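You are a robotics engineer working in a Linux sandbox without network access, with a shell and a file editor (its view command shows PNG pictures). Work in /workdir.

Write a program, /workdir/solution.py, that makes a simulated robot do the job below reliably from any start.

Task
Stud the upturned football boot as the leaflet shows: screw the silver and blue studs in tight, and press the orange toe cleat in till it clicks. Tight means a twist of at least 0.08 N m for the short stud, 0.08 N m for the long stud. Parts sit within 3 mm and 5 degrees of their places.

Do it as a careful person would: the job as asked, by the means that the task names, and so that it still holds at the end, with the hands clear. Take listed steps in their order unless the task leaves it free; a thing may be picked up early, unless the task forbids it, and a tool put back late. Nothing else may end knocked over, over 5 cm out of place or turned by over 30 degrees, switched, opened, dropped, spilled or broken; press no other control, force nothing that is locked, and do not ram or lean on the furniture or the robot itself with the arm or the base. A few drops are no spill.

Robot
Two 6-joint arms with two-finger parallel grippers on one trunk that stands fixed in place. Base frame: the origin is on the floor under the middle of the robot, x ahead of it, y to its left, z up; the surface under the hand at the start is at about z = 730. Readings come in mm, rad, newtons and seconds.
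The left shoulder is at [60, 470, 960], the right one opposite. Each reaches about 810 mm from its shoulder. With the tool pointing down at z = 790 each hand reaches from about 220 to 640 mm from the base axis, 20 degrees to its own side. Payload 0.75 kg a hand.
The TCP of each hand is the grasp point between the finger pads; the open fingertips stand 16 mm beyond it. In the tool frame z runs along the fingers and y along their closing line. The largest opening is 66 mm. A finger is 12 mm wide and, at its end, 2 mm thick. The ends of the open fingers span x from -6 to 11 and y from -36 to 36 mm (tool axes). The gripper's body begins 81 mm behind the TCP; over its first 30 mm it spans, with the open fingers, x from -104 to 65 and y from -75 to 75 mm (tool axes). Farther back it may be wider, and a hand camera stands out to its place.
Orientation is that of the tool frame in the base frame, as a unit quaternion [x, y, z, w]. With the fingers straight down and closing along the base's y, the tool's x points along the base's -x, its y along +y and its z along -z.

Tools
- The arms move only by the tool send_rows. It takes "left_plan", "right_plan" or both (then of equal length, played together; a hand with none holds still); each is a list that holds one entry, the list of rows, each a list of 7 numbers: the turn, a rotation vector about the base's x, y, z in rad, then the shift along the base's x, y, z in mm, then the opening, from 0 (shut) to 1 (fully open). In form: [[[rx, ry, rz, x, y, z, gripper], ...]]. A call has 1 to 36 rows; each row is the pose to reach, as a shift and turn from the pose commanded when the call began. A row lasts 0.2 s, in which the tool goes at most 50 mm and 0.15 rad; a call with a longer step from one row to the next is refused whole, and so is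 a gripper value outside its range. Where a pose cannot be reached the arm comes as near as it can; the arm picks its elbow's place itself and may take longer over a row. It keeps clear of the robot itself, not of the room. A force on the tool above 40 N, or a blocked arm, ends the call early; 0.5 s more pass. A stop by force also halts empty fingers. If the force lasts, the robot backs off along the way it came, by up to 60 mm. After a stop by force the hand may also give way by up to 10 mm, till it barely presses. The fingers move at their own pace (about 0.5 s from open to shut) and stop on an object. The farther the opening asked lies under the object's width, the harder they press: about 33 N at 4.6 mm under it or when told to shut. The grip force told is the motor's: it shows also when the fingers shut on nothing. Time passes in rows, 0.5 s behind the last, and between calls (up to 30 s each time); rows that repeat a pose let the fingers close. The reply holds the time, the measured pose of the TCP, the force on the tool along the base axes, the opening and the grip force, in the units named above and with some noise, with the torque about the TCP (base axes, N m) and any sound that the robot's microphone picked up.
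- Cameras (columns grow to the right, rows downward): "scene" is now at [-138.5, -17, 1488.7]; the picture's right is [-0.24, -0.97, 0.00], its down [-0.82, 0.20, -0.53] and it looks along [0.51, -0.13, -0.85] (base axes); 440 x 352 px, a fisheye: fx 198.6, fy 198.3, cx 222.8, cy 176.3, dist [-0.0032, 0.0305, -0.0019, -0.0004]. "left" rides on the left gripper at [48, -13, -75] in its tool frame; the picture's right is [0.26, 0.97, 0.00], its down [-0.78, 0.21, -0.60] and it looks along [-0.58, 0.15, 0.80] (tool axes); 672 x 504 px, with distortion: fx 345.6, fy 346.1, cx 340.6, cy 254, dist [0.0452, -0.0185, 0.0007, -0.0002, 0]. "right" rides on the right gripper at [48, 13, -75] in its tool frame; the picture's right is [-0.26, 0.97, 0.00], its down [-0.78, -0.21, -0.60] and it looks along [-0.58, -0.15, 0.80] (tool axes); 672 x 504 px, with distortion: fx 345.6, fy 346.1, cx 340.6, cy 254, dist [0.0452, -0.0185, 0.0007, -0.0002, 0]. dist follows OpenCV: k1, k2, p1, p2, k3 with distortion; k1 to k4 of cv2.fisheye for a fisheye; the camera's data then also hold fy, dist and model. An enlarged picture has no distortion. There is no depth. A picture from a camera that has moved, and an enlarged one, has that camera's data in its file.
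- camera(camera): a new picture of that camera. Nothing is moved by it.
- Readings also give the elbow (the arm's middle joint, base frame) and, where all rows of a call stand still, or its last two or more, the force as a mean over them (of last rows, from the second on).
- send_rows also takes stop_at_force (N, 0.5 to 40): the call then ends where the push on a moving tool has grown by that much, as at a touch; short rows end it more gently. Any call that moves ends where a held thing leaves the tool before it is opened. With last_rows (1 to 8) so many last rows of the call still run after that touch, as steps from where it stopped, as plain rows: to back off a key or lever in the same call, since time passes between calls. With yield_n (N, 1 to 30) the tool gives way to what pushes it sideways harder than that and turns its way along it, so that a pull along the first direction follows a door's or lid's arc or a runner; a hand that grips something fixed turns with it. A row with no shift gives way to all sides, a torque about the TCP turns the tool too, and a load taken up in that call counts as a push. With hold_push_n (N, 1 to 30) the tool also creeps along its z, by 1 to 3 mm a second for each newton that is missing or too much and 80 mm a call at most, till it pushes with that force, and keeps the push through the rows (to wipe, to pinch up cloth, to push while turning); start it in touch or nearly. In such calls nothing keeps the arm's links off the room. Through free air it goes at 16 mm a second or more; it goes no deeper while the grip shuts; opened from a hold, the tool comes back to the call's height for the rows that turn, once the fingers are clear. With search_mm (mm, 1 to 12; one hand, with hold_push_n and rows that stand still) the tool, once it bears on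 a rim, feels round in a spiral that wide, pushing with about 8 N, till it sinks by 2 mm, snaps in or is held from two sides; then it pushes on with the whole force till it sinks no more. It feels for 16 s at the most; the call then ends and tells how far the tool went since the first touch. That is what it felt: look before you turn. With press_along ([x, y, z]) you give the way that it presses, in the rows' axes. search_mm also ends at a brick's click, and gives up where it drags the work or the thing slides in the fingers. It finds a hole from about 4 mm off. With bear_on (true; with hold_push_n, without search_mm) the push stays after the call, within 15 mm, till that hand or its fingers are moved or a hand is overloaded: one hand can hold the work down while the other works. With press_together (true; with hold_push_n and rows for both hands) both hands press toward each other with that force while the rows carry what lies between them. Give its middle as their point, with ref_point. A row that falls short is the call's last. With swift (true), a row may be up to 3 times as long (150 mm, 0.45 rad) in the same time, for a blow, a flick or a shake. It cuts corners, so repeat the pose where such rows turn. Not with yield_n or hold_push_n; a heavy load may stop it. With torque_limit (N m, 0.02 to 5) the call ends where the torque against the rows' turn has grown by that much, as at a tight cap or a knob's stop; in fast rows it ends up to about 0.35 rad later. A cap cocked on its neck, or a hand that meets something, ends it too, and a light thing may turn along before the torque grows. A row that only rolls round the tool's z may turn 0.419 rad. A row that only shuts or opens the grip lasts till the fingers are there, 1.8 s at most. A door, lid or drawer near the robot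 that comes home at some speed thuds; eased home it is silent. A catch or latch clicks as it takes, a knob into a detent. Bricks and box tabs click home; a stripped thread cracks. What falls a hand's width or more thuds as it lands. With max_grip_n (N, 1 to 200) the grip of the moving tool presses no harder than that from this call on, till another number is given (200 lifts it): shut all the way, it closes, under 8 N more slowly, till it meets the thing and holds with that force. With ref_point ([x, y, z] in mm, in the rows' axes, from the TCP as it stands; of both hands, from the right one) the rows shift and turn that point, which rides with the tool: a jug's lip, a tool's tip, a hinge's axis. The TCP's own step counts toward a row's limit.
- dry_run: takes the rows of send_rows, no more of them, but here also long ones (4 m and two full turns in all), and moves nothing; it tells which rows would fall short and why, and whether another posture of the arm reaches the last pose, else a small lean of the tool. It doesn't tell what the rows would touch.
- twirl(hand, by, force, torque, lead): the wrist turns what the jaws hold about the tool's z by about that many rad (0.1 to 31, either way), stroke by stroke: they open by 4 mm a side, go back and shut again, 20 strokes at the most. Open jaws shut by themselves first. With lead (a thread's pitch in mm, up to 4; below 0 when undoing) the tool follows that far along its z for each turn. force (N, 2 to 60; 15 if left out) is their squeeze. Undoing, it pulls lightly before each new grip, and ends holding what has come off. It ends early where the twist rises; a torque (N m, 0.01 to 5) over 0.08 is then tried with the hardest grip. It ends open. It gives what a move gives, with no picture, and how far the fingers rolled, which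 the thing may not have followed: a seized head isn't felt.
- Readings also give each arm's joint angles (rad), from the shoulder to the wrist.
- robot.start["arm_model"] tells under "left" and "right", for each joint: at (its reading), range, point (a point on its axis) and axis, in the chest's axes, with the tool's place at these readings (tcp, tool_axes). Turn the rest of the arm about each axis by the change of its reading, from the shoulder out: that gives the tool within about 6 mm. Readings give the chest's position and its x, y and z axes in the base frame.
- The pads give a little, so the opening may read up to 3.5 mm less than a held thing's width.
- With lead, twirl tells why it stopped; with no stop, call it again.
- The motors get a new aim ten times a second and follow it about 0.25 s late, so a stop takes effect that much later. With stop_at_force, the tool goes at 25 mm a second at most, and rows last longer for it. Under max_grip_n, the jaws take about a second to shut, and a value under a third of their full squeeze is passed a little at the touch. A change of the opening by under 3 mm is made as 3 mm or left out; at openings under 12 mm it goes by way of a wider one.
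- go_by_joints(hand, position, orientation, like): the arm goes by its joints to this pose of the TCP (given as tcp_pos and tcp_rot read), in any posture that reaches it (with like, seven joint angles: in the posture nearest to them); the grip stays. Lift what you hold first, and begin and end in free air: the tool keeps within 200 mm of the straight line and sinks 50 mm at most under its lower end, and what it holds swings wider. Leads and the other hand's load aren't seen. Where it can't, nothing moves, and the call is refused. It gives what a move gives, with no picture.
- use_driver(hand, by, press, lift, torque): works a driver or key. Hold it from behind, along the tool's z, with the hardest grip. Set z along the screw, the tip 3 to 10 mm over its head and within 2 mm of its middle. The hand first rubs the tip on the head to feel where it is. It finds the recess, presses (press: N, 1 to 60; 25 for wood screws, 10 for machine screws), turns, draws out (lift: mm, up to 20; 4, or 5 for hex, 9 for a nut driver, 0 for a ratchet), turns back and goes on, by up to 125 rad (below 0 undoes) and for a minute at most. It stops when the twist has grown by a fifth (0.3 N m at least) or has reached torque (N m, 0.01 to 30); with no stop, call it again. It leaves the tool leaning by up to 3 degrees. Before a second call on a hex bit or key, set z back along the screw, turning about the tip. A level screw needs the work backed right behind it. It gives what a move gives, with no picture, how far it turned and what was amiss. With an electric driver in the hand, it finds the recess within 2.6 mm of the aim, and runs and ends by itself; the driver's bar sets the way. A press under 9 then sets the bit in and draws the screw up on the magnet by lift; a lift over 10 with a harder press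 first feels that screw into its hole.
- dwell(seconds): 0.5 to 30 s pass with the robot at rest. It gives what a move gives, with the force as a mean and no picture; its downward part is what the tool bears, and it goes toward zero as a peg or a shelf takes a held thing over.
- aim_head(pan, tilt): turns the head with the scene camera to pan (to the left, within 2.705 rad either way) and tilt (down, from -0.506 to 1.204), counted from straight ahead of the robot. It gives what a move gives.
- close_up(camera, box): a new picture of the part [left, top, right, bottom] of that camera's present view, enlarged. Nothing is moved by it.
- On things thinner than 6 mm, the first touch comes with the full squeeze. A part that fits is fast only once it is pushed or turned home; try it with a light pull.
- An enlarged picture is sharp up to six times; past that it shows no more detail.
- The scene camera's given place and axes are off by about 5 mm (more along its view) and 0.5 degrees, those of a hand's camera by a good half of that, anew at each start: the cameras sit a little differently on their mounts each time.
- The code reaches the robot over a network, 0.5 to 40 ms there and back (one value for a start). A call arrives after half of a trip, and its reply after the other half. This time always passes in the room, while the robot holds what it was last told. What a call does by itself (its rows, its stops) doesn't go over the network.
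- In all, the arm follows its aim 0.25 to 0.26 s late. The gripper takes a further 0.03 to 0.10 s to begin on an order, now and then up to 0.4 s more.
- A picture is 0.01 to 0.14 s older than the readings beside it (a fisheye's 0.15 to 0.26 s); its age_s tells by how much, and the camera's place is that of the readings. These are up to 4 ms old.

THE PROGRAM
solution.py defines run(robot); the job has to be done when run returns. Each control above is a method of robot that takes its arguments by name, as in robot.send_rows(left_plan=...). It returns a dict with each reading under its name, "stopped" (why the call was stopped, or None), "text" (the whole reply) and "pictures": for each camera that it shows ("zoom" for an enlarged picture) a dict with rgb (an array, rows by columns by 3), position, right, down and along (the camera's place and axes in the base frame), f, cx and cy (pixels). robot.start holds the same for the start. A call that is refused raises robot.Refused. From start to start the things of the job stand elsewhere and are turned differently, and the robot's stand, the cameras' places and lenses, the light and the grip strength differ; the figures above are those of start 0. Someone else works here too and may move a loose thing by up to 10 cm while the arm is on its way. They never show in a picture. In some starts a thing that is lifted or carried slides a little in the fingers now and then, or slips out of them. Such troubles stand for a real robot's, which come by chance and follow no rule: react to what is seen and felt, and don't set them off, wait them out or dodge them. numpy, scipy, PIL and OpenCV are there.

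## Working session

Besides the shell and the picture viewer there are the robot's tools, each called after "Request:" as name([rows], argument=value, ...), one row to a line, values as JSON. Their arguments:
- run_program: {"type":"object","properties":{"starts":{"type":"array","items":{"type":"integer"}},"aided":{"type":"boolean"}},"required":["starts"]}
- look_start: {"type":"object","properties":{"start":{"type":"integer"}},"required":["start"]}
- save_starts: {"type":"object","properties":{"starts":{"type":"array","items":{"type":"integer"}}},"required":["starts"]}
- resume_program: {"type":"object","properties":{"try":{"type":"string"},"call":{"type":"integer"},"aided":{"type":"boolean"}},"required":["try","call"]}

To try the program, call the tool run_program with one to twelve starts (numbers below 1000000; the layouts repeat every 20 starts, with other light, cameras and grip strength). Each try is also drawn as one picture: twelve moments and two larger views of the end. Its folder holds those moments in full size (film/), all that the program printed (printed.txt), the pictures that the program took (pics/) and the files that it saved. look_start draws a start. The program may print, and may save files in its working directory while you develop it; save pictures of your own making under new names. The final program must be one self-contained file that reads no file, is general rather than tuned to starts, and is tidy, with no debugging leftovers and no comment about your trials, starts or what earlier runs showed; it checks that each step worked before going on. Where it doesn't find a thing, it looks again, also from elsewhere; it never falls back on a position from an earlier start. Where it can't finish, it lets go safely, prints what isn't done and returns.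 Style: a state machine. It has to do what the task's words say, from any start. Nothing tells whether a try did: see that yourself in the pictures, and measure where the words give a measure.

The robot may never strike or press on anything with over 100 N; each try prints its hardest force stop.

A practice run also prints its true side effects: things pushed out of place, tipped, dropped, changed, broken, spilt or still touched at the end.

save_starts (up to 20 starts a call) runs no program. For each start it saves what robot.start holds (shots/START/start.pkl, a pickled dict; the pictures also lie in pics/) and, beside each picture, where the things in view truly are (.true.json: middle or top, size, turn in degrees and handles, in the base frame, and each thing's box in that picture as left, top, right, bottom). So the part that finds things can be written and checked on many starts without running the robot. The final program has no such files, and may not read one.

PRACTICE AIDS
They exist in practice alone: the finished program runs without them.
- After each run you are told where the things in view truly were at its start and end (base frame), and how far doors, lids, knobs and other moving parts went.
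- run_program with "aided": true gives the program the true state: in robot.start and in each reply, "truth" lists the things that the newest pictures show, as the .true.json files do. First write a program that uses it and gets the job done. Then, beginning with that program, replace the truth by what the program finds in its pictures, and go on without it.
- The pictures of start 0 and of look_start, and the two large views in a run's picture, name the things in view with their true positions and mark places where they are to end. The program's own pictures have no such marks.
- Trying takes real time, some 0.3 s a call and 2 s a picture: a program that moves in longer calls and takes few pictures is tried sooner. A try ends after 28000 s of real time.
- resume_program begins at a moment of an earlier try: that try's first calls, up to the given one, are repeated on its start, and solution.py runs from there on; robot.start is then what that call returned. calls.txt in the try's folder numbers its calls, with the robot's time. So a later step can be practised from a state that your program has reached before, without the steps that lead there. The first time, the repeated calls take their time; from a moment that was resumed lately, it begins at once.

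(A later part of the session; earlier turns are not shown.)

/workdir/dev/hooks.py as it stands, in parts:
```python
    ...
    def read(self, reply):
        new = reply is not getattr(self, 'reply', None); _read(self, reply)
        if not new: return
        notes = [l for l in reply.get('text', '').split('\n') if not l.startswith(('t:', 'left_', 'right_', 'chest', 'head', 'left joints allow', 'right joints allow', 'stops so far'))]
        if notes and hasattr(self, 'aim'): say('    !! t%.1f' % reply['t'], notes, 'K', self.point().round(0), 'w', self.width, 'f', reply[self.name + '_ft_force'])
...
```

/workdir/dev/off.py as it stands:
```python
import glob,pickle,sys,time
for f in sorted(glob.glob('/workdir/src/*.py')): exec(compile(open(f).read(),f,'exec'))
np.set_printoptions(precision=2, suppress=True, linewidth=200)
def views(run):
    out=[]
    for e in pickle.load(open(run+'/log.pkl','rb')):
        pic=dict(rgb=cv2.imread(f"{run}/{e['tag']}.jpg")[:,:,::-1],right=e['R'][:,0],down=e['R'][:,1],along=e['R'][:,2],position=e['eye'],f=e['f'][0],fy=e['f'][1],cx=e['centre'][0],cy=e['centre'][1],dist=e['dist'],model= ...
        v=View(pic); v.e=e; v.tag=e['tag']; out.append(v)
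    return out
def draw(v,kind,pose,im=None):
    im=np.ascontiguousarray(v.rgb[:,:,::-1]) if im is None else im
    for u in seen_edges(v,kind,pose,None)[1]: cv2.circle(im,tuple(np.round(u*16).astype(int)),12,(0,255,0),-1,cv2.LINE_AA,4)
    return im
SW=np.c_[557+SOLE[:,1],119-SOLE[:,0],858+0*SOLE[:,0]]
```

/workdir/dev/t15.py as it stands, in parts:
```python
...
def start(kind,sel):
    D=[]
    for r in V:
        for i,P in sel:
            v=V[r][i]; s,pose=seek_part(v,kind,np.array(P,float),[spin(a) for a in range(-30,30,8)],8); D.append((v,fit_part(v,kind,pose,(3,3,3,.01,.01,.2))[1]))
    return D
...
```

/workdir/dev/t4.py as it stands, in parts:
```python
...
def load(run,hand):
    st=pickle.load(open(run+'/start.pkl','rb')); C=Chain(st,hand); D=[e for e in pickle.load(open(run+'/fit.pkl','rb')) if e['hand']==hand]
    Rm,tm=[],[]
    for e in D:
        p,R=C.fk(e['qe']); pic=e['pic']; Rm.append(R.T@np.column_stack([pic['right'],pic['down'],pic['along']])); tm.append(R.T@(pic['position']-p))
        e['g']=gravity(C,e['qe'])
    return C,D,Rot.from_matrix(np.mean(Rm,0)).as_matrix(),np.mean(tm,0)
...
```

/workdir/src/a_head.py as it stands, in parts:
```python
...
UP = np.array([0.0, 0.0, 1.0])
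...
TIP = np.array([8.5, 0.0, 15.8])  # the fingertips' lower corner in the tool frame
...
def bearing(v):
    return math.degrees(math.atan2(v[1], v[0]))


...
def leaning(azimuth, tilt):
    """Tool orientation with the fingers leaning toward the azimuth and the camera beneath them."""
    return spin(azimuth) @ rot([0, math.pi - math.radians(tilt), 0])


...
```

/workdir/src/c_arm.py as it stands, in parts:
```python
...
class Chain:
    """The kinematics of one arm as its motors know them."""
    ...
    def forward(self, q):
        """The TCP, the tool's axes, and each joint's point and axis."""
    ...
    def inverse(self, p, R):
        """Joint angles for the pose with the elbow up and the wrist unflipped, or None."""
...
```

Request:
run_program(starts=[13,14,15,16,17,18,19,20,21,22,23,24], aided=true)

```text
start 13: the program ran to its end; ended at 1433 s after 768 calls; force stops 0; side effects: none; picture: runs/021_start13/film.png
truly, at the start (base frame, mm): short stud middle [485.0, 255.0, 754.0], turned -90.0 degrees; short stud middle [533.0, 255.0, 754.0], turned -90.0 degrees; short stud middle [581.0, 255.0, 754.0], turned -90.0 degrees; short stud middle [629.0, 255.0, 754.0], turned -90.0 degrees; long stud middle [509.0, -215.0, 757.0], turned -90.0 degrees; long stud middle [557.0, -215.0, 757.0], turned -90.0 degrees; toe cleat middle [605.0, -215.0, 753.0], turned -90.0 degrees
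truly, at the end (base frame, mm): short stud middle [586.0, -52.0, 862.0], turned -126.0 degrees; short stud middle [530.0, 0.0, 862.0], turned -126.0 degrees; toe cleat middle [553.0, -93.0, 861.0], turned -125.0 degrees; flaking footbed middle [597.0, -530.0, 732.0], turned 0.0 degrees; laces middle [382.0, 675.0, 739.0], turned -2.0 degrees; brush middle [257.0, 675.0, 741.0], turned 2.0 degrees
screw: the fingers shut to 19.5 mm, not on the silver stud
screw: stopped in row 3 (left hand): the held thing left the tool; the commanded pose is now the measured one
The boot is studded.

start 14: the program ran to its end; ended at 1435 s after 770 calls; force stops 0; side effects: none; picture: runs/021_start14/film.png
truly, at the start (base frame, mm): short stud middle [485.0, 255.0, 754.0], turned -90.0 degrees; short stud middle [533.0, 255.0, 754.0], turned -90.0 degrees; short stud middle [581.0, 255.0, 754.0], turned -90.0 degrees; short stud middle [629.0, 255.0, 754.0], turned -90.0 degrees; long stud middle [509.0, -215.0, 757.0], turned -90.0 degrees; long stud middle [557.0, -215.0, 757.0], turned -90.0 degrees; toe cleat middle [605.0, -215.0, 753.0], turned -90.0 degrees
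truly, at the end (base frame, mm): short stud middle [586.0, -52.0, 862.0], turned -111.0 degrees; short stud middle [530.0, 0.0, 862.0], turned -96.0 degrees; toe cleat middle [553.0, -93.0, 861.0], turned -55.0 degrees; flaking footbed middle [597.0, -530.0, 732.0], turned 0.0 degrees; laces middle [382.0, 675.0, 739.0], turned -2.0 degrees; brush middle [257.0, 675.0, 741.0], turned 2.0 degrees
The boot is studded.

start 15: the program ran to its end; ended at 1414 s after 737 calls; force stops 0; side effects: none; picture: runs/021_start15/film.png
truly, at the start (base frame, mm): short stud middle [485.0, 255.0, 754.0], turned -90.0 degrees; short stud middle [533.0, 255.0, 754.0], turned -90.0 degrees; short stud middle [581.0, 255.0, 754.0], turned -90.0 degrees; short stud middle [629.0, 255.0, 754.0], turned -90.0 degrees; long stud middle [509.0, -215.0, 757.0], turned -90.0 degrees; long stud middle [557.0, -215.0, 757.0], turned -90.0 degrees; toe cleat middle [605.0, -215.0, 753.0], turned -90.0 degrees
truly, at the end (base frame, mm): short stud middle [586.0, -52.0, 862.0], turned -157.0 degrees; short stud middle [530.0, 0.0, 862.0], turned -127.0 degrees; toe cleat middle [553.0, -93.0, 861.0], turned -128.0 degrees; flaking footbed middle [597.0, -530.0, 732.0], turned 0.0 degrees; laces middle [382.0, 675.0, 739.0], turned -2.0 degrees; brush middle [257.0, 675.0, 741.0], turned 2.0 degrees
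The boot is studded.

start 16: the program ran to its end; ended at 1381 s after 700 calls; force stops 0; side effects: none; picture: runs/021_start16/film.png
truly, at the start (base frame, mm): brown tin middle [322.0, 770.0, 740.0], turned -105.0 degrees; brush middle [257.0, 675.0, 741.0], turned 2.0 degrees; black tin middle [232.0, 770.0, 740.0], turned -87.0 degrees; laces middle [382.0, 675.0, 739.0], turned -2.0 degrees; wipes middle [422.0, 770.0, 740.0], turned 3.0 degrees; eraser middle [492.0, 685.0, 739.0], turned -86.0 degrees; new footbed middle [572.0, -760.0, 748.0], turned 0.0 degrees; flaking footbed middle [597.0, -530.0, 732.0], turned 0.0 degrees
truly, at the end (base frame, mm): short stud middle [586.0, -52.0, 862.0], turned -113.0 degrees; short stud middle [530.0, 0.0, 862.0], turned -128.0 degrees; toe cleat middle [553.0, -93.0, 861.0], turned -128.0 degrees; flaking footbed middle [597.0, -530.0, 732.0], turned 0.0 degrees; laces middle [382.0, 675.0, 739.0], turned -2.0 degrees; brush middle [257.0, 675.0, 741.0], turned 2.0 degrees
The boot is studded.

start 17: the program ran to its end; ended at 1459 s after 762 calls; force stops 1, the hardest at 40 N; side effects: none; picture: runs/021_start17/film.png
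truly, at the start (base frame, mm): short stud middle [485.0, 255.0, 754.0], turned -90.0 degrees; short stud middle [533.0, 255.0, 754.0], turned -90.0 degrees; short stud middle [581.0, 255.0, 754.0], turned -90.0 degrees; short stud middle [629.0, 255.0, 754.0], turned -90.0 degrees; long stud middle [509.0, -215.0, 757.0], turned -90.0 degrees; long stud middle [557.0, -215.0, 757.0], turned -90.0 degrees; toe cleat middle [605.0, -215.0, 753.0], turned -90.0 degrees
truly, at the end (base frame, mm): short stud middle [586.0, -52.0, 862.0], turned -95.0 degrees; short stud middle [530.0, 0.0, 862.0], turned -95.0 degrees; toe cleat middle [553.0, -93.0, 861.0], turned -124.0 degrees; flaking footbed middle [597.0, -530.0, 732.0], turned 0.0 degrees; laces middle [382.0, 675.0, 739.0], turned -2.0 degrees; brush middle [257.0, 675.0, 741.0], turned 2.0 degrees
screw: stopped in row 9 (right hand): the held thing left the tool; the commanded pose is now the measured one
insert: stopped in row 3 (left hand): the force on the tool passed its limit at 40 N (the readings are from after the stop); the commanded pose is now the measured one
screw: stopped in row 3 (left hand): the held thing left the tool; the commanded pose is now the measured one
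The boot is studded.

start 18: the program ran to its end; ended at 842 s after 780 calls; force stops 0; side effects: none; picture: runs/021_start18/film.png
truly, at the start (base frame, mm): short stud middle [485.0, 255.0, 754.0], turned -90.0 degrees; short stud middle [533.0, 255.0, 754.0], turned -90.0 degrees; short stud middle [581.0, 255.0, 754.0], turned -90.0 degrees; short stud middle [629.0, 255.0, 754.0], turned -90.0 degrees; long stud middle [509.0, -215.0, 757.0], turned -90.0 degrees; long stud middle [557.0, -215.0, 757.0], turned -90.0 degrees; toe cleat middle [605.0, -215.0, 753.0], turned -90.0 degrees
truly, at the end (base frame, mm): short stud middle [581.0, 255.0, 754.0], turned -90.0 degrees; long stud middle [586.0, -52.0, 865.0], turned 99.0 degrees; leaflet middle [749.0, -89.0, 863.0], turned -86.0 degrees; laces middle [382.0, 675.0, 739.0], turned -2.0 degrees; brush middle [257.0, 675.0, 741.0], turned 2.0 degrees
insert: the silver stud is not in the fingers as it was
insert: the silver stud is not in the fingers as it was
screw: the stud does not come tight
screw: the stud does not come tight
screw: the stud does not come tight
screw: the stud does not come tight
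Not done: silver stud, silver stud, silver stud, silver stud, blue stud, blue stud, toe cleat

start 19: the program ran to its end; ended at 526 s after 302 calls; force stops 0; side effects: none; picture: runs/021_start19/film.png
truly, at the start (base frame, mm): short stud middle [485.0, 255.0, 754.0], turned -90.0 degrees; short stud middle [533.0, 255.0, 754.0], turned -90.0 degrees; short stud middle [581.0, 255.0, 754.0], turned -90.0 degrees; short stud middle [629.0, 255.0, 754.0], turned -90.0 degrees; long stud middle [509.0, -215.0, 757.0], turned -90.0 degrees; long stud middle [557.0, -215.0, 757.0], turned -90.0 degrees; toe cleat middle [605.0, -215.0, 753.0], turned -90.0 degrees
truly, at the end (base frame, mm): short stud middle [586.0, -52.0, 862.0], turned -96.0 degrees; short stud middle [586.0, 0.0, 867.0], turned -87.0 degrees; short stud middle [629.0, 255.0, 754.0], turned -90.0 degrees; leaflet middle [773.0, -50.0, 863.0], turned -91.0 degrees; flaking footbed middle [597.0, -530.0, 732.0], turned 0.0 degrees
screw: the left hand cannot reach [588.   6. 861.]
screw: the left hand cannot reach [588.   6. 861.]
screw: the left hand cannot reach [588.   6. 861.]
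screw: the left hand cannot reach [587.   6. 862.]
screw: the left hand cannot reach [587.   6. 862.]
screw: the left hand cannot reach [588.   6. 862.]
Not done: silver stud, silver stud, blue stud, blue stud, toe cleat

start 20: the program ran to its end; ended at 1420 s after 758 calls; force stops 0; side effects: none; picture: runs/021_start20/film.png
truly, at the start (base frame, mm): short stud middle [485.0, 255.0, 754.0], turned -90.0 degrees; short stud middle [533.0, 255.0, 754.0], turned -90.0 degrees; short stud middle [581.0, 255.0, 754.0], turned -90.0 degrees; short stud middle [629.0, 255.0, 754.0], turned -90.0 degrees; new footbed middle [572.0, -760.0, 748.0], turned 0.0 degrees
truly, at the end (base frame, mm): short stud middle [586.0, -52.0, 862.0], turned -96.0 degrees; short stud middle [530.0, 0.0, 862.0], turned -126.0 degrees; toe cleat middle [553.0, -93.0, 861.0], turned -50.0 degrees; flaking footbed middle [597.0, -530.0, 732.0], turned 0.0 degrees; laces middle [382.0, 675.0, 739.0], turned -2.0 degrees; brush middle [257.0, 675.0, 741.0], turned 2.0 degrees
The boot is studded.

start 21: the program ran to its end; ended at 1038 s after 605 calls; force stops 2, the hardest at 40 N; side effects: fb long1 is still touched; picture: runs/021_start21/film.png
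truly, at the start (base frame, mm): brown tin middle [322.0, 770.0, 740.0], turned -105.0 degrees; brush middle [257.0, 675.0, 741.0], turned 2.0 degrees; laces middle [382.0, 675.0, 739.0], turned -2.0 degrees; wipes middle [422.0, 770.0, 740.0], turned 3.0 degrees; eraser middle [492.0, 685.0, 739.0], turned -86.0 degrees; new footbed middle [572.0, -760.0, 748.0], turned 0.0 degrees
truly, at the end (base frame, mm): short stud middle [530.0, 0.0, 862.0], turned -126.0 degrees; long stud middle [536.0, 119.0, 870.0], turned -114.0 degrees; long stud middle [507.0, 83.0, 915.0], turned -93.0 degrees; leaflet middle [808.0, -24.0, 863.0], turned -90.0 degrees; laces middle [382.0, 675.0, 739.0], turned -2.0 degrees; brush middle [257.0, 675.0, 741.0], turned 2.0 degrees
screw: the fingers shut to 19.0 mm, not on the silver stud
insert: stopped in row 2 (right hand): the force on the tool passed its limit at 40 N (the readings are from after the stop); the commanded pose is now the measured one
recover: stopped in row 2 (right hand): the force on the tool passed its limit at 40 N (the readings are from after the stop); the commanded pose is now the measured one
insert: the right hand does not get to [536. 112. 866.]
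insert: the blue stud is not in the fingers as it was
insert: the blue stud is not in the fingers as it was
insert: the blue stud is not in the fingers as it was
Not done: blue stud, blue stud, toe cleat

start 22: the program ran to its end; ended at 1473 s after 797 calls; force stops 0; side effects: none; picture: runs/021_start22/film.png
truly, at the start (base frame, mm): short stud middle [485.0, 255.0, 754.0], turned -90.0 degrees; short stud middle [533.0, 255.0, 754.0], turned -90.0 degrees; short stud middle [581.0, 255.0, 754.0], turned -90.0 degrees; short stud middle [629.0, 255.0, 754.0], turned -90.0 degrees; long stud middle [509.0, -215.0, 757.0], turned -90.0 degrees; long stud middle [557.0, -215.0, 757.0], turned -90.0 degrees; toe cleat middle [605.0, -215.0, 753.0], turned -90.0 degrees
truly, at the end (base frame, mm): short stud middle [586.0, -52.0, 862.0], turned -96.0 degrees; short stud middle [530.0, 0.0, 862.0], turned -126.0 degrees; toe cleat middle [553.0, -93.0, 861.0], turned -98.0 degrees; flaking footbed middle [597.0, -530.0, 732.0], turned 0.0 degrees; laces middle [382.0, 675.0, 739.0], turned -2.0 degrees; brush middle [257.0, 675.0, 741.0], turned 2.0 degrees
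screw: the fingers shut to 19.1 mm, not on the silver stud
The boot is studded.

start 23: the program ran to its end; ended at 1009 s after 843 calls; force stops 0; side effects: none; picture: runs/021_start23/film.png
truly, at the start (base frame, mm): long stud middle [509.0, -215.0, 757.0], turned -90.0 degrees; long stud middle [557.0, -215.0, 757.0], turned -90.0 degrees; toe cleat middle [605.0, -215.0, 753.0], turned -90.0 degrees; brown tin middle [322.0, 770.0, 740.0], turned -105.0 degrees; brush middle [257.0, 675.0, 741.0], turned 2.0 degrees; laces middle [382.0, 675.0, 739.0], turned -2.0 degrees; black tin middle [232.0, 770.0, 740.0], turned -87.0 degrees; wipes middle [422.0, 770.0, 740.0], turned 3.0 degrees; eraser middle [492.0, 685.0, 739.0], turned -86.0 degrees
truly, at the end (base frame, mm): short stud middle [581.0, 255.0, 754.0], turned -90.0 degrees; short stud middle [629.0, 255.0, 754.0], turned -90.0 degrees; long stud middle [586.0, -51.0, 865.0], turned 97.0 degrees; leaflet middle [826.0, 45.0, 863.0], turned -88.0 degrees; laces middle [382.0, 675.0, 739.0], turned -2.0 degrees; brush middle [257.0, 675.0, 741.0], turned 2.0 degrees
insert: the silver stud is not where it was
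screw: the stud does not come tight
screw: the silver stud is not where it was
screw: the stud does not come tight
screw: the stud does not come tight
screw: the silver stud is not where it was
Not done: silver stud, silver stud, silver stud, silver stud, blue stud, blue stud, toe cleat

start 24: the program ran to its end; ended at 1392 s after 698 calls; force stops 0; side effects: none; picture: runs/021_start24/film.png
truly, at the start (base frame, mm): long stud middle [509.0, -215.0, 757.0], turned -90.0 degrees; long stud middle [557.0, -215.0, 757.0], turned -90.0 degrees; toe cleat middle [605.0, -215.0, 753.0], turned -90.0 degrees; brown tin middle [322.0, 770.0, 740.0], turned -105.0 degrees; brush middle [257.0, 675.0, 741.0], turned 2.0 degrees; black tin middle [232.0, 770.0, 740.0], turned -87.0 degrees; laces middle [382.0, 675.0, 739.0], turned -2.0 degrees; wipes middle [422.0, 770.0, 740.0], turned 3.0 degrees; eraser middle [492.0, 685.0, 739.0], turned -86.0 degrees
truly, at the end (base frame, mm): short stud middle [586.0, -52.0, 862.0], turned -95.0 degrees; short stud middle [530.0, 0.0, 862.0], turned -126.0 degrees; toe cleat middle [553.0, -93.0, 861.0], turned -128.0 degrees; flaking footbed middle [597.0, -530.0, 732.0], turned 0.0 degrees; laces middle [382.0, 675.0, 739.0], turned -2.0 degrees; brush middle [257.0, 675.0, 741.0], turned 2.0 degrees
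The boot is studded.
```

```bash
cd /workdir; for s in 18 23; do echo --- $s; sed -n 3,14p runs/021_start$s/trace.txt | cut -c1-170; done; echo --- 19; grep -A6 -m1 "== screw todo \[2\]" runs/021_start19/trace.txt | cut -c1-170; tail -2 runs/021_start19/trace.txt; echo --- 21;  grep -A42 -m1 "== find_part todo \[4\]" runs/021_start21/trace.txt | cut -c1-200; tail -2 runs/021_start21/trace.txt
```

```text
--- 18
== find_part todo [0] right t46 call 41
    v021 short score 0.37 share 0.19 [ 489.08 -498.72  741.52] yaw -18.2 lean [-1.  -1.7] | K-S [-40.9 272.5 172.2] S-B  w 66.1
    v021 short score 0.00 share 0.21 [ 486.81 -491.8   748.32] yaw -13.1 lean [-0.3  0. ] | K-S [-38.6 265.5 165.4] S-B  w 66.1
    v023 short score 0.64 share 0.62 [ 504.4  -215.2   736.86] yaw -0.9 lean [-0.3 -0.1] | K-S [-56.2 -11.1 176.8] S-B  w 66.1
    v023 short score 0.00 share 0.62 [ 504.35 -215.2   737.  ] yaw -0.9 lean [-0.3 -0. ] | K-S [-56.2 -11.1 176.7] S-B  w 66.1
    v023 short score 0.00 share 0.27 [ 496.94 -214.43  758.5 ] yaw 1.4 lean [ 0.7 -3.5] | K-S [-48.7 -11.8 155.2] S-B  w 66.1
    plan True 0 az 119 tilt 34 az 39 tilt 34
== pick todo [0] right t52 call 49
    v024 short score 0.66 share 0.57 [ 505.09 -214.69  737.53] yaw -0.9 lean [0.  0.3] | K-S [-0.3 -1.9 31.5] S-B  w 31.9
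    v025 short score 0.65 share 0.60 [ 505.1  -214.32  737.7 ] yaw -0.7 lean [-0.   0.3] | K-S [-1.  -1.  12.4] S-B  w 31.9
      settle [-1.  -1.   2.9] 0 [-1.  -1.   2.9] [49. 17. -0.  3.]
      settle [-0.3 -0.9 -0.7] 0 [-0.3 -0.9 -0.7] [49. 18. -0.  3.]
--- 23
== find_part todo [0] right t48 call 41
    v021 short score 0.37 share 0.12 [ 512.43 -519.26  739.15] yaw -19.5 lean [-1.9  2.2] | K-S [-81.5 283.8 190.1] S-B  w 65.9
    v021 short score 0.00 share 0.23 [ 505.71 -503.08  753.47] yaw -13.1 lean [ 0.8 -1.3] | K-S [-74.8 267.6 175.8] S-B  w 65.9
    v022 short score 0.57 share 0.17 [ 523.13 -218.1   740.27] yaw -6.1 lean [0.7 0. ] | K-S [-92.2 -17.4 189. ] S-B  w 65.9
    v022 short score 0.00 share 0.58 [ 516.   -218.45  749.92] yaw 0.6 lean [ 0.1 -0. ] | K-S [-85.1 -17.1 179.3] S-B  w 65.9
    v022 short score 0.00 share 0.31 [ 509.71 -218.32  765.96] yaw 1.0 lean [-2.  -0.9] | K-S [-78.8 -17.2 163.3] S-B  w 65.9
    plan True 0 az 61 tilt 46 az 23 tilt 46
== pick todo [0] right t54 call 48
    v023 short score 0.60 share 0.68 [ 516.36 -217.65  749.31] yaw 0.1 lean [-0.2  0.2] | K-S [ 0.2 -1.4 33.8] S-B  w 32.0
    v024 short score 0.61 share 0.68 [ 516.48 -217.87  749.1 ] yaw 0.0 lean [-0.3  0. ] | K-S [ 1.2 -0.4 12.9] S-B  w 32.0
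      settle [ 1.2 -0.4  3.4] 0 [ 1.2 -0.4  3.4] [51. 16.  3.  0.]
      settle [1.9 0.6 1.8] 1 [0.3 0.7 0.1] [51. 15.  4.  0.]
--- 19
== screw todo [2] left t495 call 264
    v061 short score 0.58 share 0.84 [587.67   5.63 857.54] yaw 3.3 lean [-0. -0.] | K-S [-0.8  1.5 22.7] S-B [ 0.25 -0.17  5.14] w 28.0
== recover todo [2] left t497 call 267
== screw todo [2] left t501 call 271
    v062 short score 0.55 share 0.85 [587.68   5.81 857.6 ] yaw 3.4 lean [ 0. -0.] | K-S [-0.   1.1 21.3] S-B [0.26 0.   5.2 ] w 28.0
== recover todo [2] left t503 call 274
== screw todo [2] left t507 call 278
left [-0.7 -0.1  0.1  1.   1.5 -0.5] [-2.8 -1.7  1. ] [ 2.7  2.6 -5.3] [2.6 1.8 2.5 0.7 1.1 0.9 2.  1.4 2.2]
right [ 1.   0.2 -0.3 -1.4 -1.6  0.4] [-0.4 -0.3  0.4] [-1.7  1.7 -5.6] [2.1 0.8 2.3 1.3 0.4 0.8 1.5 1.  1.1]
--- 21
== find_part todo [4] right t963 call 528
    v115 long score 0.76 share 0.84 [ 510.59 -222.61  742.76] yaw 0.5 lean [-0.  -0.1] | K-S [-51.7 -13.9 179.2] S-B  w 66.0
    v115 long score 0.00 share 0.82 [ 510.57 -222.61  742.82] yaw 0.6 lean [-0.  -0.1] | K-S [-51.7 -13.9 179.2] S-B  w 66.0
    v115 long score 0.00 share 0.75 [ 510.46 -222.63  743.03] yaw 0.4 lean [ 0.1 -0. ] | K-S [-51.6 -13.9 179. ] S-B  w 66.0
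    plan True 5 az 61 tilt 52 az 51 tilt 52
== pick todo [4] right t968 call 534
    v116 long score 0.74 share 0.79 [ 510.62 -221.6   741.06] yaw 0.0 lean [-0.1  0.1] | K-S [ 2.  -1.6 36.7] S-B  w 32.0
    v117 long score 0.74 share 0.76 [ 510.25 -222.41  742.74] yaw 0.4 lean [ 0.1 -0.1] | K-S [ 2.9  0.8 13.7] S-B  w 32.0
      settle [2.9 0.8 4.2] 1 [ 1.3 -0.1  1.3] [52. 19. -1.  2.]
      settle [-0.6 -0.7  0.7] 0 [-0.6 -0.7  0.7] [52. 19. -1.  2.]
    v118 long score 0.59 share 0.64 [ 510.37 -223.95  766.27] yaw -2.5 lean [1.  1.6] | K-S [-0.6 -0.1  1.3] S-B  w 15.0
== insert todo [4] right t981 call 545
    v119 long score 0.64 share 0.62 [505.85  75.29 899.62] yaw -12.8 lean [1.9 1.6] | K-S [-0.4  0.2  1.4] S-B  w 15.0
      settle [-2.  -1.1  1.8] 1 [ 0.  -0.7 -2.1] [53. 21.  0.  2.]
    v120 long score 0.65 share 0.64 [536.   111.   863.75] yaw -11.9 lean [0.6 0.1] | K-S [-0.2  0.3  1.4] S-B [-0.2  -0.86 12.92] w 15.0
    v120 boss score 0.57 share 0.70 [536.66 111.24 850.46] yaw -0.0 lean [0.1 0.2] | K-S [-0.9  0.1 14.7] S-B [ 0.46 -0.62 -0.37] w 15.0
    !! t989.3 ['stopped in row 2 (right hand): the force on the tool passed its limit at 40 N (the readings are from after the stop); the commanded pose is now the measured one'] K [536. 112. 858.] w 
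      settle [-0.7 -0.2  3.3] 3 [-0.2  0.2 -4. ] [53. 21. -0.  2.]
== recover todo [4] right t989 call 553
    !! t991.9 ['stopped in row 2 (right hand): the force on the tool passed its limit at 40 N (the readings are from after the stop); the commanded pose is now the measured one'] K [533. 107. 874.] w 
== recover todo [4] right t992 call 555
== find_part todo [4] right t996 call 559
    v123 long score 0.77 share 0.80 [ 558.63 -221.86  742.84] yaw 0.5 lean [-0.1 -0.2] | K-S [-99.9 -15.8 178.7] S-B  w 66.0
    v123 long score 0.00 share 0.79 [ 558.59 -221.86  742.91] yaw 0.4 lean [-0.1 -0.2] | K-S [-99.8 -15.8 178.6] S-B  w 66.0
    v123 long score 0.00 share 0.80 [ 558.55 -221.86  743.01] yaw 0.4 lean [-0.1 -0.2] | K-S [-99.8 -15.8 178.5] S-B  w 66.0
    plan True 5 az 60 tilt 52 az 51 tilt 52
== pick todo [4] right t1001 call 565
    v124 long score 0.72 share 0.76 [ 558.99 -222.27  743.23] yaw 0.0 lean [-0.2 -0. ] | K-S [ 2.6  0.4 32.1] S-B  w 32.0
    v125 long score 0.71 share 0.74 [ 557.9  -222.21  742.19] yaw 0.3 lean [0. 0.] | K-S [ 2.3  0.2 13.4] S-B  w 32.0
      settle [2.3 0.2 3.9] 1 [ 0.1 -0.   0.3] [50. 20.  2.  1.]
      settle [1.8 1.  1.3] 1 [0.7 0.8 0.8] [50. 19.  4.  1.]
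    v126 long score 0.60 share 0.66 [ 557.99 -223.1   765.26] yaw -1.9 lean [0.9 1. ] | K-S [0.4 1.6 1. ] S-B  w 15.0
== insert todo [4] right t1016 call 577
    v127 long score 0.62 share 0.65 [505.64  76.43 902.49] yaw -10.1 lean [1.7 0.6] | K-S [0.6 1.2 1.2] S-B  w 15.0
      settle [-0.1  0.2 12.1] 14 [ 1.5  2.  10.4] [53. 19. -6. -5.]
== recover todo [4] right t1031 call 594
== insert todo [4] right t1034 call 597
    v128 long score 0.33 share 0.30 [506.74  75.72 898.82] yaw -12.8 lean [-0.9  0.6] | K-S [ 0.8  1.7 -0.6] S-B  w 15.0
== recover todo [4] right t1034 call 599
== insert todo [4] right t1035 call 600
    v129 long score 0.36 share 0.29 [505.46  74.4  904.47] yaw -12.6 lean [0.3 2.3] | K-S [ 0.8  1.8 -0.5] S-B  w 15.0
== recover todo [4] right t1036 call 602
== insert todo [4] right t1037 call 603
left [-1.2  0.1 -0.   2.3 -1.3  1.8] [ 1.3 -0.   3.7] [-7.9 -9.5 -5.4] [8.7 3.  4.2 1.8 1.7 3.  1.6 2.  2.4]
right [ 1.1  0.3  0.1 -2.6 -1.1  0.2] [ 2.6  0.7 -0.4] [-0.6 -8.2 -2.8] [3.  2.1 3.5 1.1 0.7 3.4 4.1 1.7 3. ]
```

```bash
cd /workdir; echo --- 17; grep -B7 -A5 "!! .*stopped" runs/021_start17/trace.txt | cut -c1-220; echo --- 13;  grep -B4 -A1 "== recover" runs/021_start13/trace.txt | cut -c1-220; grep -h "tighten True" runs/021_start{13,14,15,16}/trace.txt
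```

```text
--- 17
    v032 short score 0.70 share 0.74 [595.45 -52.91 858.65] yaw 68.0 lean [0.4 0.3] | K-S [-0.2 -0.7  1.4] S-B [ 0.37 -0.41  1.42] w 28.0
      settle [0.2 0.2 1.7] 2 [0.4 0.4 0.7] [51. 20.  1.  1.]
      settle [-0.2  0.1 -1.7] 2 [ 0.4 -0.2  0.5] [51. 20.  2.  1.]
      settle [ 0.2  0.1 -1.2] 0 [ 0.2  0.1 -1.2] [51. 20.  3.  1.]
      settle [ 0.3  0.1 -0.7] 0 [ 0.3  0.1 -0.7] [51. 20.  2.  1.]
    v033 short score 0.62 share 0.79 [595.51 -52.46 858.65] yaw 54.8 lean [0.3 0.4] | K-S [ 0.4 -0.7  1.5] S-B [0.43 0.03 1.42] w 28.0
      settle [-0.3  0.7  2. ] 2 [ 0.5 -0.5 -0.9] [52. 21.  3.  0.]
    !! t276.8 ['stopped in row 9 (right hand): the held thing left the tool; the commanded pose is now the measured one'] K [604. -55. 867.] w 0.0 f [7.1, 7.5, 1.2]
== recover todo [0] right t277 call 140
== screw todo [0] right t281 call 144
    v034 short score 0.55 share 0.83 [595.15 -52.61 858.06] yaw -5.2 lean [ 0.2 -0. ] | K-S [-0.9 -0.9 26.8] S-B [ 0.06 -0.12  0.83] w 28.0
      settle [ 0.   1.  -0.1] 0 [ 0.   1.  -0.1] [49. 20.  4. -1.]
    v035 short score 0.65 share 0.87 [595.23 -52.78 858.29] yaw 54.9 lean [0.2 0. ] | K-S [0.3 0.6 2.9] S-B [ 0.14 -0.28  1.06] w 28.3
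--
    v041 short score 0.60 share 0.76 [545.45 257.22 773.7 ] yaw -1.8 lean [ 0.2 -0.5] | K-S [-0.1 -0.6  0.6] S-B  w 15.0
== insert todo [1] left t311 call 173
    v042 short score 0.48 share 0.73 [496.43 -25.18 910.15] yaw 26.2 lean [ 0.4 -0.6] | K-S [ 0.3 -0.7  0.7] S-B  w 15.0
      settle [-0.7  2.1  3.7] 1 [-0.1  0.7 -2.4] [57. 16.  5. -2.]
    v043 short score 0.54 share 0.74 [534.96 -51.11 869.84] yaw 26.2 lean [ 0.8 -0.5] | K-S [ 0.3 -0.7  0.7] S-B [-0.13  0.79 12.61] w 15.0
    v043 boss score 0.86 share 0.82 [535.44 -51.21 856.74] yaw -0.0 lean [-0.1 -0.1] | K-S [-0.2 -0.6 13.8] S-B [ 0.35  0.69 -0.49] w 15.0
      settle [-0.5  0.1  3.1] 1 [-0.2 -0.3 -1.1] [57. 16.  5. -2.]
    !! t319.8 ['stopped in row 3 (left hand): the force on the tool passed its limit at 40 N (the readings are from after the stop); the commanded pose is now the measured one'] K [536. -52. 863.] w 15.0 f [-1.8, 1.6, -1
== recover todo [1] left t320 call 181
== insert todo [1] left t323 call 184
    v044 short score 0.47 share 0.73 [495.86 -27.6  911.95] yaw 26.8 lean [-1.1  0.4] | K-S [ 1.  -1.2  0.6] S-B  w 15.0
      settle [-1.1  1.6  5.5] 1 [ 1.1 -1.3  0.1] [53. 16.  5. -3.]
    v045 short score 0.60 share 0.74 [536.23 -53.22 872.26] yaw 26.7 lean [0.2 0.3] | K-S [ 1.  -1.2  0.6] S-B [ 1.14 -1.32 15.03] w 15.0
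--
      settle [ 0.8 -0.6  2.5] 5 [1.2 1.2 1.1] [52. 18.  9. -2.]
    v068 short score 0.57 share 0.78 [595.65  -0.45 858.27] yaw -71.9 lean [ 0.1 -0.2] | K-S [ 0.8 -0.7  4.2] S-B [0.05 0.05 1.05] w 28.0
    tighten False w [15.0, 15.0, 15.0, 15.0] mz [-0.02, 0.03, 0.08, 0.04]
      settle [-0.3 -0.9  3.9] 2 [-0.1 -0.6  0.9] [52. 18.  7. -2.]
      settle [-0.4 -0.6  0.6] 0 [-0.4 -0.6  0.6] [52. 18.  6. -2.]
    v069 short score 0.67 share 0.79 [595.18   0.16 857.47] yaw -2.4 lean [ 0. -0.] | K-S [-0.3 -1.4  3. ] S-B [-0.42  0.65  0.24] w 28.0
      settle [-0.3 -0.   0.6] 0 [-0.3 -0.   0.6] [52. 19.  6. -2.]
    !! t728.8 ['stopped in row 3 (left hand): the held thing left the tool; the commanded pose is now the measured one'] K [597.  -1. 871.] w 0.0 f [-1.2, 0.6, -0.4]
== recover todo [2] left t729 call 362
== screw todo [2] left t733 call 366
    v070 short score 0.61 share 0.86 [595.7    0.05 857.37] yaw -2.2 lean [-0.2 -0.1] | K-S [-1.2  0.4 27.4] S-B [0.1  0.55 0.14] w 28.0
      settle [-0.3  0.7 -0.7] 0 [-0.3  0.7 -0.7] [48. 19.  5. -3.]
    v071 short score 0.61 share 0.83 [595.56   0.13 857.36] yaw -2.5 lean [0.  0.1] | K-S [ 0.3 -0.5  0.5] S-B [-0.04  0.62  0.13] w 27.6
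--- 13
      settle [-0.1 -0.3 -0.1] 0 [-0.1 -0.3 -0.1] [53. 21.  4. -1.]
      settle [ 0.5 -0.5 -0. ] 0 [ 0.5 -0.5 -0. ] [53. 21.  2. -1.]
    v066 short score 0.49 share 0.72 [588.22  -4.3  855.26] yaw 57.2 lean [0.2 0.1] | K-S [ 0.4 -0.9  0.9] S-B [-0.3  -0.66  0.64] w 27.6
      settle [-0.9 -0.1  2.3] 1 [-0.6 -0.7 -0.5] [51. 21.  1. -0.]
== recover todo [2] right t672 call 314
== screw todo [2] right t676 call 318
--
      settle [ 0.3 -0.4  0.6] 0 [ 0.3 -0.4  0.6] [52. 17.  5. -1.]
    v083 short score 0.62 share 0.83 [532.64  -4.48 855.07] yaw -35.9 lean [ 0.3 -0.1] | K-S [-0.3 -0.7  2.6] S-B [ 0.11 -0.4   0.45] w 28.3
      settle [0.5 0.4 1.4] 2 [ 1.6 -0.2  1.1] [53. 17.  5. -1.]
    !! t888.9 ['stopped in row 3 (left hand): the held thing left the tool; the commanded pose is now the measured one'] K [534. -10. 867.] w 0.0 f [4.1, -3.8, 1.7]
== recover todo [3] left t889 call 409
== screw todo [3] left t893 call 413
    tighten True w [14.8, 14.8, 14.8, 15.9] mz [0.07, 0.07, 0.18, 0.53]
    tighten True w [14.8, 15.6] mz [0.05, 0.33]
    tighten True w [14.8, 16.1] mz [0.11, 0.35]
    tighten True w [14.8, 16.1] mz [-0.03, 0.4]
    tighten True w [14.8, 15.9] mz [0.03, 0.41]
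    tighten True w [14.8, 14.8, 14.8, 15.9] mz [-0.05, 0.08, 0.26, 0.46]
    tighten True w [14.8, 14.8, 15.5] mz [0.05, 0.17, 0.41]
    tighten True w [14.8, 14.8, 16.8] mz [0.05, 0.17, 0.25]
    tighten True w [14.8, 14.8, 15.0, 15.8] mz [-0.05, 0.1, 0.24, 0.39]
    tighten True w [14.8, 14.8, 14.8, 15.5] mz [0.06, 0.02, 0.12, 0.45]
    tighten True w [14.8, 14.8, 16.0] mz [0.06, 0.2, 0.28]
    tighten True w [14.8, 14.8, 15.0, 16.0] mz [-0.02, 0.12, 0.34, 0.35]
    tighten True w [14.8, 15.0, 16.2] mz [-0.02, 0.35, 0.35]
    tighten True w [14.8, 16.1] mz [0.12, 0.38]
    tighten True w [14.8, 14.8, 14.8, 15.5] mz [0.11, 0.01, 0.19, 0.46]
    tighten True w [14.8, 16.4] mz [-0.06, 0.39]
    tighten True w [14.8, 14.8, 14.8, 15.5] mz [-0.06, 0.01, 0.14, 0.45]
    tighten True w [14.8, 14.8, 14.8, 15.6] mz [0.04, 0.12, 0.23, 0.41]
    tighten True w [15.1, 14.8, 15.8] mz [-0.09, 0.17, 0.32]
    tighten True w [14.8, 16.2] mz [0.06, 0.28]
    tighten True w [15.1, 14.8, 14.8, 16.2] mz [-0.06, 0.13, 0.18, 0.37]
    tighten True w [14.8, 14.8, 14.8, 15.5] mz [-0.08, 0.02, 0.13, 0.39]
    tighten True w [14.8, 16.2] mz [-0.03, 0.31]
    tighten True w [15.1, 15.1, 15.1, 16.6] mz [-0.07, 0.14, 0.27, 0.3]
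```

```bash
cd /workdir; cat > dev/dd.py <<'E'
import pickle,numpy as np,sys
np.set_printoptions(precision=2,suppress=True,linewidth=220)
D=pickle.load(open(sys.argv[1]+'/data.pkl','rb')); a,b=map(float,sys.argv[2:4]); pa=None
for d in D:
    if a<=d['t']<=b: print(round(d['t'],1),d['hand'][0],'K',d['K'].round(1),'w',d['w'],'f',d['f'],'q',d['q'],'lag',((d['q']-d['aim'])*1e3).round(0))
E
python dev/dd.py runs/021_start17 316 323; python dev/dd.py runs/021_start21 984 996; python dev/dd.py runs/021_start21 1019 1034 | head -12; python - <<'E'
exec(open('/workdir/dev/off.py').read())
st=pickle.load(open('/workdir/runs/021_start21/start.pkl','rb'))
for name in ('left','right'):
    c=Chain(st,name)
    for k,s in enumerate(SW):
        row=[]
        for tilt in (40,46,52):
            o=[]
            for a in (-40,0,40):
                R=leaning(bearing(s-c.points[1])+a,tilt); q=c.inverse(s+6*UP-R@TIP,R)
                o.append('   --    ' if q is None else '%.2f/%.2f'%(q[2],q[4]))
            row.append(' '.join(o))
        print(name,k,' | '.join(row))
E
python - <<'E'
import pickle,glob,numpy as np
Q=[];F=[]
for r in glob.glob('/workdir/runs/021*')+glob.glob('/workdir/runs/020*'):
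    for d in pickle.load(open(r+'/data.pkl','rb')): Q.append(d['q'][2]); F.append(np.linalg.norm(d['f']))
Q=np.array(Q);F=np.array(F)
for lo in np.arange(0.25,1.3,0.1):
    m=(Q>lo)&(Q<lo+0.1)
    if m.sum(): print('%.2f'%lo,m.sum(),np.percentile(F[m],[50,90,99,100]).round(0))
E
```

```text
316.1 l K [534.7 -50.5 876.6] w 15.0 f [-8.7, 11.7, 0.2] q [ 0.91  0.85  0.99 -0.41  0.57  0.71] lag [  0.   6.  16.  11.   4. -11.]
316.8 l K [535.2 -51.8 870.6] w 15.0 f [-8.0, 10.8, 0.9] q [ 0.9   0.86  0.99 -0.41  0.55  0.72] lag [ 2.  8. 15.  4.  8. -4.]
317.7 l K [535.5 -52.2 866.4] w 15.0 f [-8.1, 9.8, 0.6] q [ 0.9   0.87  0.99 -0.4   0.55  0.71] lag [ 2.  7. 12. 10.  4. -8.]
318.8 l K [536.8 -53.3 866.2] w 15.0 f [1.1, -2.7, 3.8] q [ 0.9   0.87  0.98 -0.41  0.54  0.72] lag [ 2.  4.  9.  0. -2. -1.]
319.8 l K [536.  -52.5 862.9] w 15.0 f [-1.8, 1.6, -1.6] q [ 0.9   0.87  0.99 -0.4   0.54  0.71] lag [0. 0. 0. 0. 0. 0.]
321.1 l K [537.5 -54.7 907.3] w 15.0 f [3.6, -3.5, -4.2] q [ 0.9   0.81  0.98 -0.39  0.57  0.7 ] lag [-4. 36. -9.  4. -4.  0.]
322.1 l K [503.9 -35.2 940.7] w 15.0 f [8.1, -10.4, 0.0] q [ 0.93  0.61  1.24 -0.51  0.48  0.85] lag [ -4.  37. -30.  12.   8.  -6.]
984.1 r K [505.5  75.5 901. ] w 15.0 f [-7.7, -9.1, 0.6] q [0.87 0.81 1.02 0.04 0.43 0.01] lag [-3. -3. 32.  9.  1. -7.]
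985.5 r K [533.8 110.9 869.1] w 15.0 f [-10.8, -12.4, 1.2] q [0.88 1.07 0.64 0.03 0.52 0.01] lag [ -3.  -3.  33.   9.  -5. -11.]
986.2 r K [535.8 111.3 865.2] w 15.0 f [0.8, 2.1, 2.7] q [ 0.87  1.08  0.64  0.04  0.5  -0.  ] lag [ -1.   7.   1.  11.   6. -15.]
987.1 r K [535.6 110.7 858.1] w 15.3 f [0.7, 3.3, 4.1] q [ 0.87  1.08  0.65  0.05  0.49 -0.01] lag [-1. -1. 16. 10. -7. -9.]
988.0 r K [536.3 112.2 864.5] w 15.0 f [6.2, 8.3, -3.3] q [ 0.87  1.08  0.64  0.05  0.49 -0.01] lag [-2. 60.  9.  6.  9. -8.]
989.3 r K [536.2 111.7 857.8] w 15.0 f [4.5, 5.5, -0.5] q [ 0.87  1.09  0.64  0.04  0.49 -0.  ] lag [0. 0. 0. 0. 0. 0.]
990.7 r K [535.7 111.1 863.8] w 15.0 f [11.3, 12.7, -9.4] q [ 0.87  1.09  0.61  0.04  0.53 -0.  ] lag [ -0.  98. -27.   0.  12.   2.]
991.9 r K [533.5 106.6 873.7] w 0.0 f [-13.1, -15.7, 9.2] q [ 0.87  1.04  0.67  0.04  0.52 -0.  ] lag [0. 0. 0. 0. 0. 0.]
993.0 r K [534.4 108.9 882.1] w 27.9 f [-0.8, -2.2, -3.1] q [0.87 1.04 0.65 0.03 0.53 0.  ] lag [ 0. 28. -6. -5.  6.  2.]
994.1 r K [536.4 110.9 924.4] w 27.9 f [0.0, 0.8, -4.0] q [0.87 1.   0.61 0.03 0.57 0.  ] lag [ -0.  54. -33.  -5.  14.   3.]
995.0 r K [511.8  81.2 933.3] w 27.9 f [9.5, 11.1, -1.3] q [0.87 0.77 1.05 0.02 0.34 0.02] lag [ -1.  46. -39.   2.  21.  -4.]
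1020.2 r K [536.7 113.3 879.2] w 15.3 f [-12.8, -16.7, 3.8] q [0.88 1.08 0.58 0.01 0.56 0.02] lag [-2. -2. 18.  3.  1. -6.]
1021.0 r K [538.2 115.4 878.4] w 15.0 f [2.8, 3.5, 10.8] q [ 0.88  1.09  0.58 -0.    0.53  0.03] lag [ 2. -8. -6. -9. -4.  8.]
1022.0 r K [538.5 115.6 878. ] w 15.0 f [4.7, 5.4, 12.0] q [0.88 1.09 0.59 0.   0.52 0.03] lag [  3. -12.  -2. -13. -19.  11.]
1022.7 r K [538.4 115.5 878. ] w 15.0 f [-5.9, -5.6, 8.4] q [0.88 1.09 0.58 0.   0.53 0.03] lag [  3. -14.  -9. -10. -11.  11.]
1023.4 r K [538.5 115.7 877.9] w 15.0 f [7.5, 10.7, 13.2] q [0.88 1.09 0.58 0.01 0.53 0.03] lag [  3. -14.  -8.  -8. -15.   8.]
1024.1 r K [538.8 115.6 877.8] w 15.0 f [6.2, 7.3, 13.4] q [0.88 1.09 0.58 0.01 0.53 0.03] lag [  2. -14.  -9.  -6. -16.   7.]
1024.9 r K [538.8 115.6 877.8] w 15.0 f [4.9, 8.0, 13.0] q [0.88 1.09 0.58 0.01 0.53 0.03] lag [  2. -14.  -9.  -6. -16.   7.]
1025.6 r K [538.8 115.7 877.8] w 15.0 f [5.2, 7.7, 13.4] q [0.88 1.09 0.58 0.01 0.52 0.03] lag [  2. -14. -10.  -6. -17.   8.]
1026.3 r K [538.8 115.7 877.8] w 15.0 f [4.3, 6.9, 13.3] q [0.88 1.09 0.58 0.01 0.52 0.03] lag [  2. -14. -10.  -6. -17.   8.]
1027.0 r K [538.6 115.3 877.9] w 15.0 f [9.3, 10.8, 13.1] q [0.88 1.09 0.59 0.01 0.52 0.03] lag [  2. -17.  -7.  -6. -17.   8.]
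1027.8 r K [538.6 115.2 877.7] w 15.0 f [2.7, 3.8, 11.3] q [0.88 1.09 0.59 0.01 0.52 0.03] lag [  2. -17.  -7.  -6. -17.   8.]
1028.5 r K [538.3 115.2 877.5] w 15.0 f [4.1, 4.7, 11.9] q [0.88 1.09 0.59 0.01 0.53 0.03] lag [  2. -17.  -7.  -8. -16.   9.]
left 0    --        --        --     |    --     0.57/0.68    --     |    --     0.80/0.43    --    
left 1    --     0.86/0.67    --     | 0.55/1.02 1.03/0.46 0.55/1.02 | 0.72/0.92 1.16/0.26 0.72/0.92
left 2    --     0.80/0.70    --     | 0.42/1.07 0.98/0.48 0.42/1.07 | 0.65/0.94 1.12/0.28 0.64/0.94
left 3 0.84/0.97 1.15/0.53 0.84/0.97 | 0.96/0.88 1.28/0.34 0.96/0.88 | 1.06/0.83 1.38/0.15 1.06/0.83
left 4 1.16/0.86 1.40/0.42 1.16/0.86 | 1.25/0.80 1.51/0.23 1.25/0.80 | 1.32/0.77 1.60/0.05 1.32/0.77
left 5 1.38/0.79 1.58/0.33 1.38/0.79 | 1.45/0.75 1.68/0.15 1.45/0.75 | 1.51/0.75 1.76/0.03 1.51/0.75
left 6    --        --        --     |    --     0.41/0.76    --     |    --     0.72/0.48    --    
right 0 0.76/1.00 1.10/0.56 0.76/1.00 | 0.89/0.90 1.23/0.36 0.89/0.90 | 1.00/0.84 1.34/0.17 1.00/0.84
right 1 1.16/0.86 1.40/0.42 1.16/0.86 | 1.25/0.80 1.50/0.23 1.25/0.80 | 1.32/0.77 1.59/0.05 1.32/0.77
right 2    --     0.80/0.70    --     | 0.42/1.07 0.98/0.48 0.42/1.07 | 0.64/0.94 1.12/0.28 0.64/0.94
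right 3 0.84/0.97 1.15/0.53 0.84/0.97 | 0.96/0.88 1.28/0.34 0.96/0.88 | 1.05/0.83 1.38/0.15 1.05/0.83
right 4    --        --        --     |    --        --        --     |    --        --        --    
right 5    --        --        --     |    --        --        --     |    --     0.58/0.54    --    
right 6 1.19/0.84 1.43/0.40 1.19/0.84 | 1.28/0.79 1.53/0.22 1.28/0.79 | 1.35/0.77 1.62/0.04 1.35/0.77
0.35 11 [10. 15. 15. 15.]
0.45 105 [ 9. 18. 23. 25.]
0.55 339 [11. 19. 26. 38.]
0.65 251 [11. 17. 23. 33.]
0.75 637 [14. 16. 19. 28.]
0.85 2166 [12. 15. 17. 19.]
0.95 857 [13. 15. 19. 22.]
1.05 1475 [12. 15. 18. 21.]
1.15 808 [11. 14. 22. 34.]
1.25 895 [10. 12. 14. 17.]
```

```bash
cd /workdir; cat > dev/lag.py <<'E'
exec(open('/workdir/dev/off.py').read())
np.set_printoptions(precision=0)
for r in sys.argv[1:]:
    D=pickle.load(open(r+'/data.pkl','rb')); st=pickle.load(open(r+'/start.pkl','rb')); line=r[5:]
    for name in ('left','right'):
        c=Chain(st,name); E=[d for d in D if d['hand']==name]; out=[]
        for j in (0,1,2,4):
            for sgn in (-1,1):
                L=[]
                for a,b in zip(E,E[1:]):
                    if sgn*(b['q'][j]-a['q'][j])>0.02 and b['t']-a['t']<4 and np.abs(b['q']-b['aim']).max()>1e-9:
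                        pts=c.forward(b['q'])[2]; load=math.hypot(*(pts[4]-pts[1])[:2])/520 if j==1 else 1
                        L.append((b['q'][j]-b['aim'][j])*1e3/load)
                out.append('%3.0f±%-2.0f'%(np.median(L),np.subtract(*np.percentile(L,[84,16]))/2) if L else '   --  ')
        line+=' | '+' '.join(out)
    print(line)
E
python dev/lag.py runs/021* runs/020_start{1,2,3,4,5,6}
```

```text
021_start13 |   4±1   -3±1   51±3    4±3   18±5    1±9    4±8   -4±5  |   3±1   -3±1   52±3    3±3   21±5   -2±4    4±4   -4±6 
021_start14 |   4±1   -3±2   51±2    4±3   16±7    0±8    3±5   -3±7  |   3±1   -4±2   53±4    5±4   13±7   -1±8    7±7   -3±7 
021_start15 |   4±1   -4±1   51±4    6±4   16±7   -3±8    5±4   -4±6  |   2±2   -3±2   52±3    5±4   11±14  -2±8    6±8   -1±8 
021_start16 |   3±1   -3±2   50±2    4±3   20±7    0±7    5±6   -6±5  |   3±1   -3±1   53±3    3±3   19±6   -4±7    8±5   -3±6 
021_start17 |   3±1   -3±1   53±3    3±2   20±5   -1±6    5±5   -4±5  |   3±1   -3±2   52±4    5±3   19±9   -2±7    5±5   -2±6 
021_start18 |   3±1   -2±1   48±3    5±1   20±1    2±3    5±4   -8±1  |   2±1   -3±1   50±2    2±3   23±6    2±5    4±5   -9±5 
021_start19 |   4±2   -3±2   54±3    5±3   17±7   -1±8    2±4   -2±6  |   3±1   -2±1   49±2    3±2   23±9    3±4    0±5   -7±7 
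021_start20 |   3±1   -3±1   50±3    5±3   17±4    1±8    2±5   -3±4  |   4±1   -4±1   52±3    4±4   21±7   -1±5    4±5   -6±6 
021_start21 |   2±1   -3±2   54±3    3±4   18±5    2±7    3±4   -3±5  |   2±1   -3±1   52±3    2±4   19±8    3±6    2±6   -5±7 
021_start22 |   3±1   -3±1   53±2    5±3   16±5    1±5    3±5   -1±5  |   3±1   -4±1   52±2    5±3   16±4   -4±3    6±5   -2±5 
021_start23 |   4±1   -3±1   50±2    4±1   21±3   -4±2    8±3   -8±1  |   3±1   -4±1   49±25   3±3   21±6    5±14   1±10  -6±5 
021_start24 |   4±1   -3±1   50±3    5±3   19±6   -2±5    5±5   -4±6  |   3±1   -3±2   50±3    4±3   17±6   -0±5    5±7   -1±6 
020_start1 |   3±1   -2±1   53±3    4±3   18±4   -0±8    3±4   -2±5  |   4±2   -2±1   54±3    2±3   19±6    1±6    7±6   -7±3 
020_start2 |   4±1   -3±2   52±3    5±3   16±6   -1±6    3±4   -2±5  |   3±1   -3±1   51±2    4±3   17±10   1±6    2±6   -5±8 
020_start3 |   4±1   -4±2   50±4    6±4   16±5    2±9    6±4   -6±2  |   3±2   -3±1   54±3    3±3   16±10  -2±7    6±5   -5±8 
020_start4 |   3±1   -3±1   50±4    5±3   20±7   -1±9    2±5   -6±5  |   2±2   -3±2   51±3    7±3   13±9    0±7    5±4   -4±6 
020_start5 |   4±2   -2±1   53±3    3±3   14±6   -3±13   6±7   -3±7  |   3±1   -3±1   51±4    4±3   19±5    1±6    5±6   -7±5 
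020_start6 |   3±2   -2±2   53±6    4±5   16±10  -1±9    3±5   -5±5  |   3±1   -1±2   50±5    7±4   13±5    2±8    5±5   -1±4 
```

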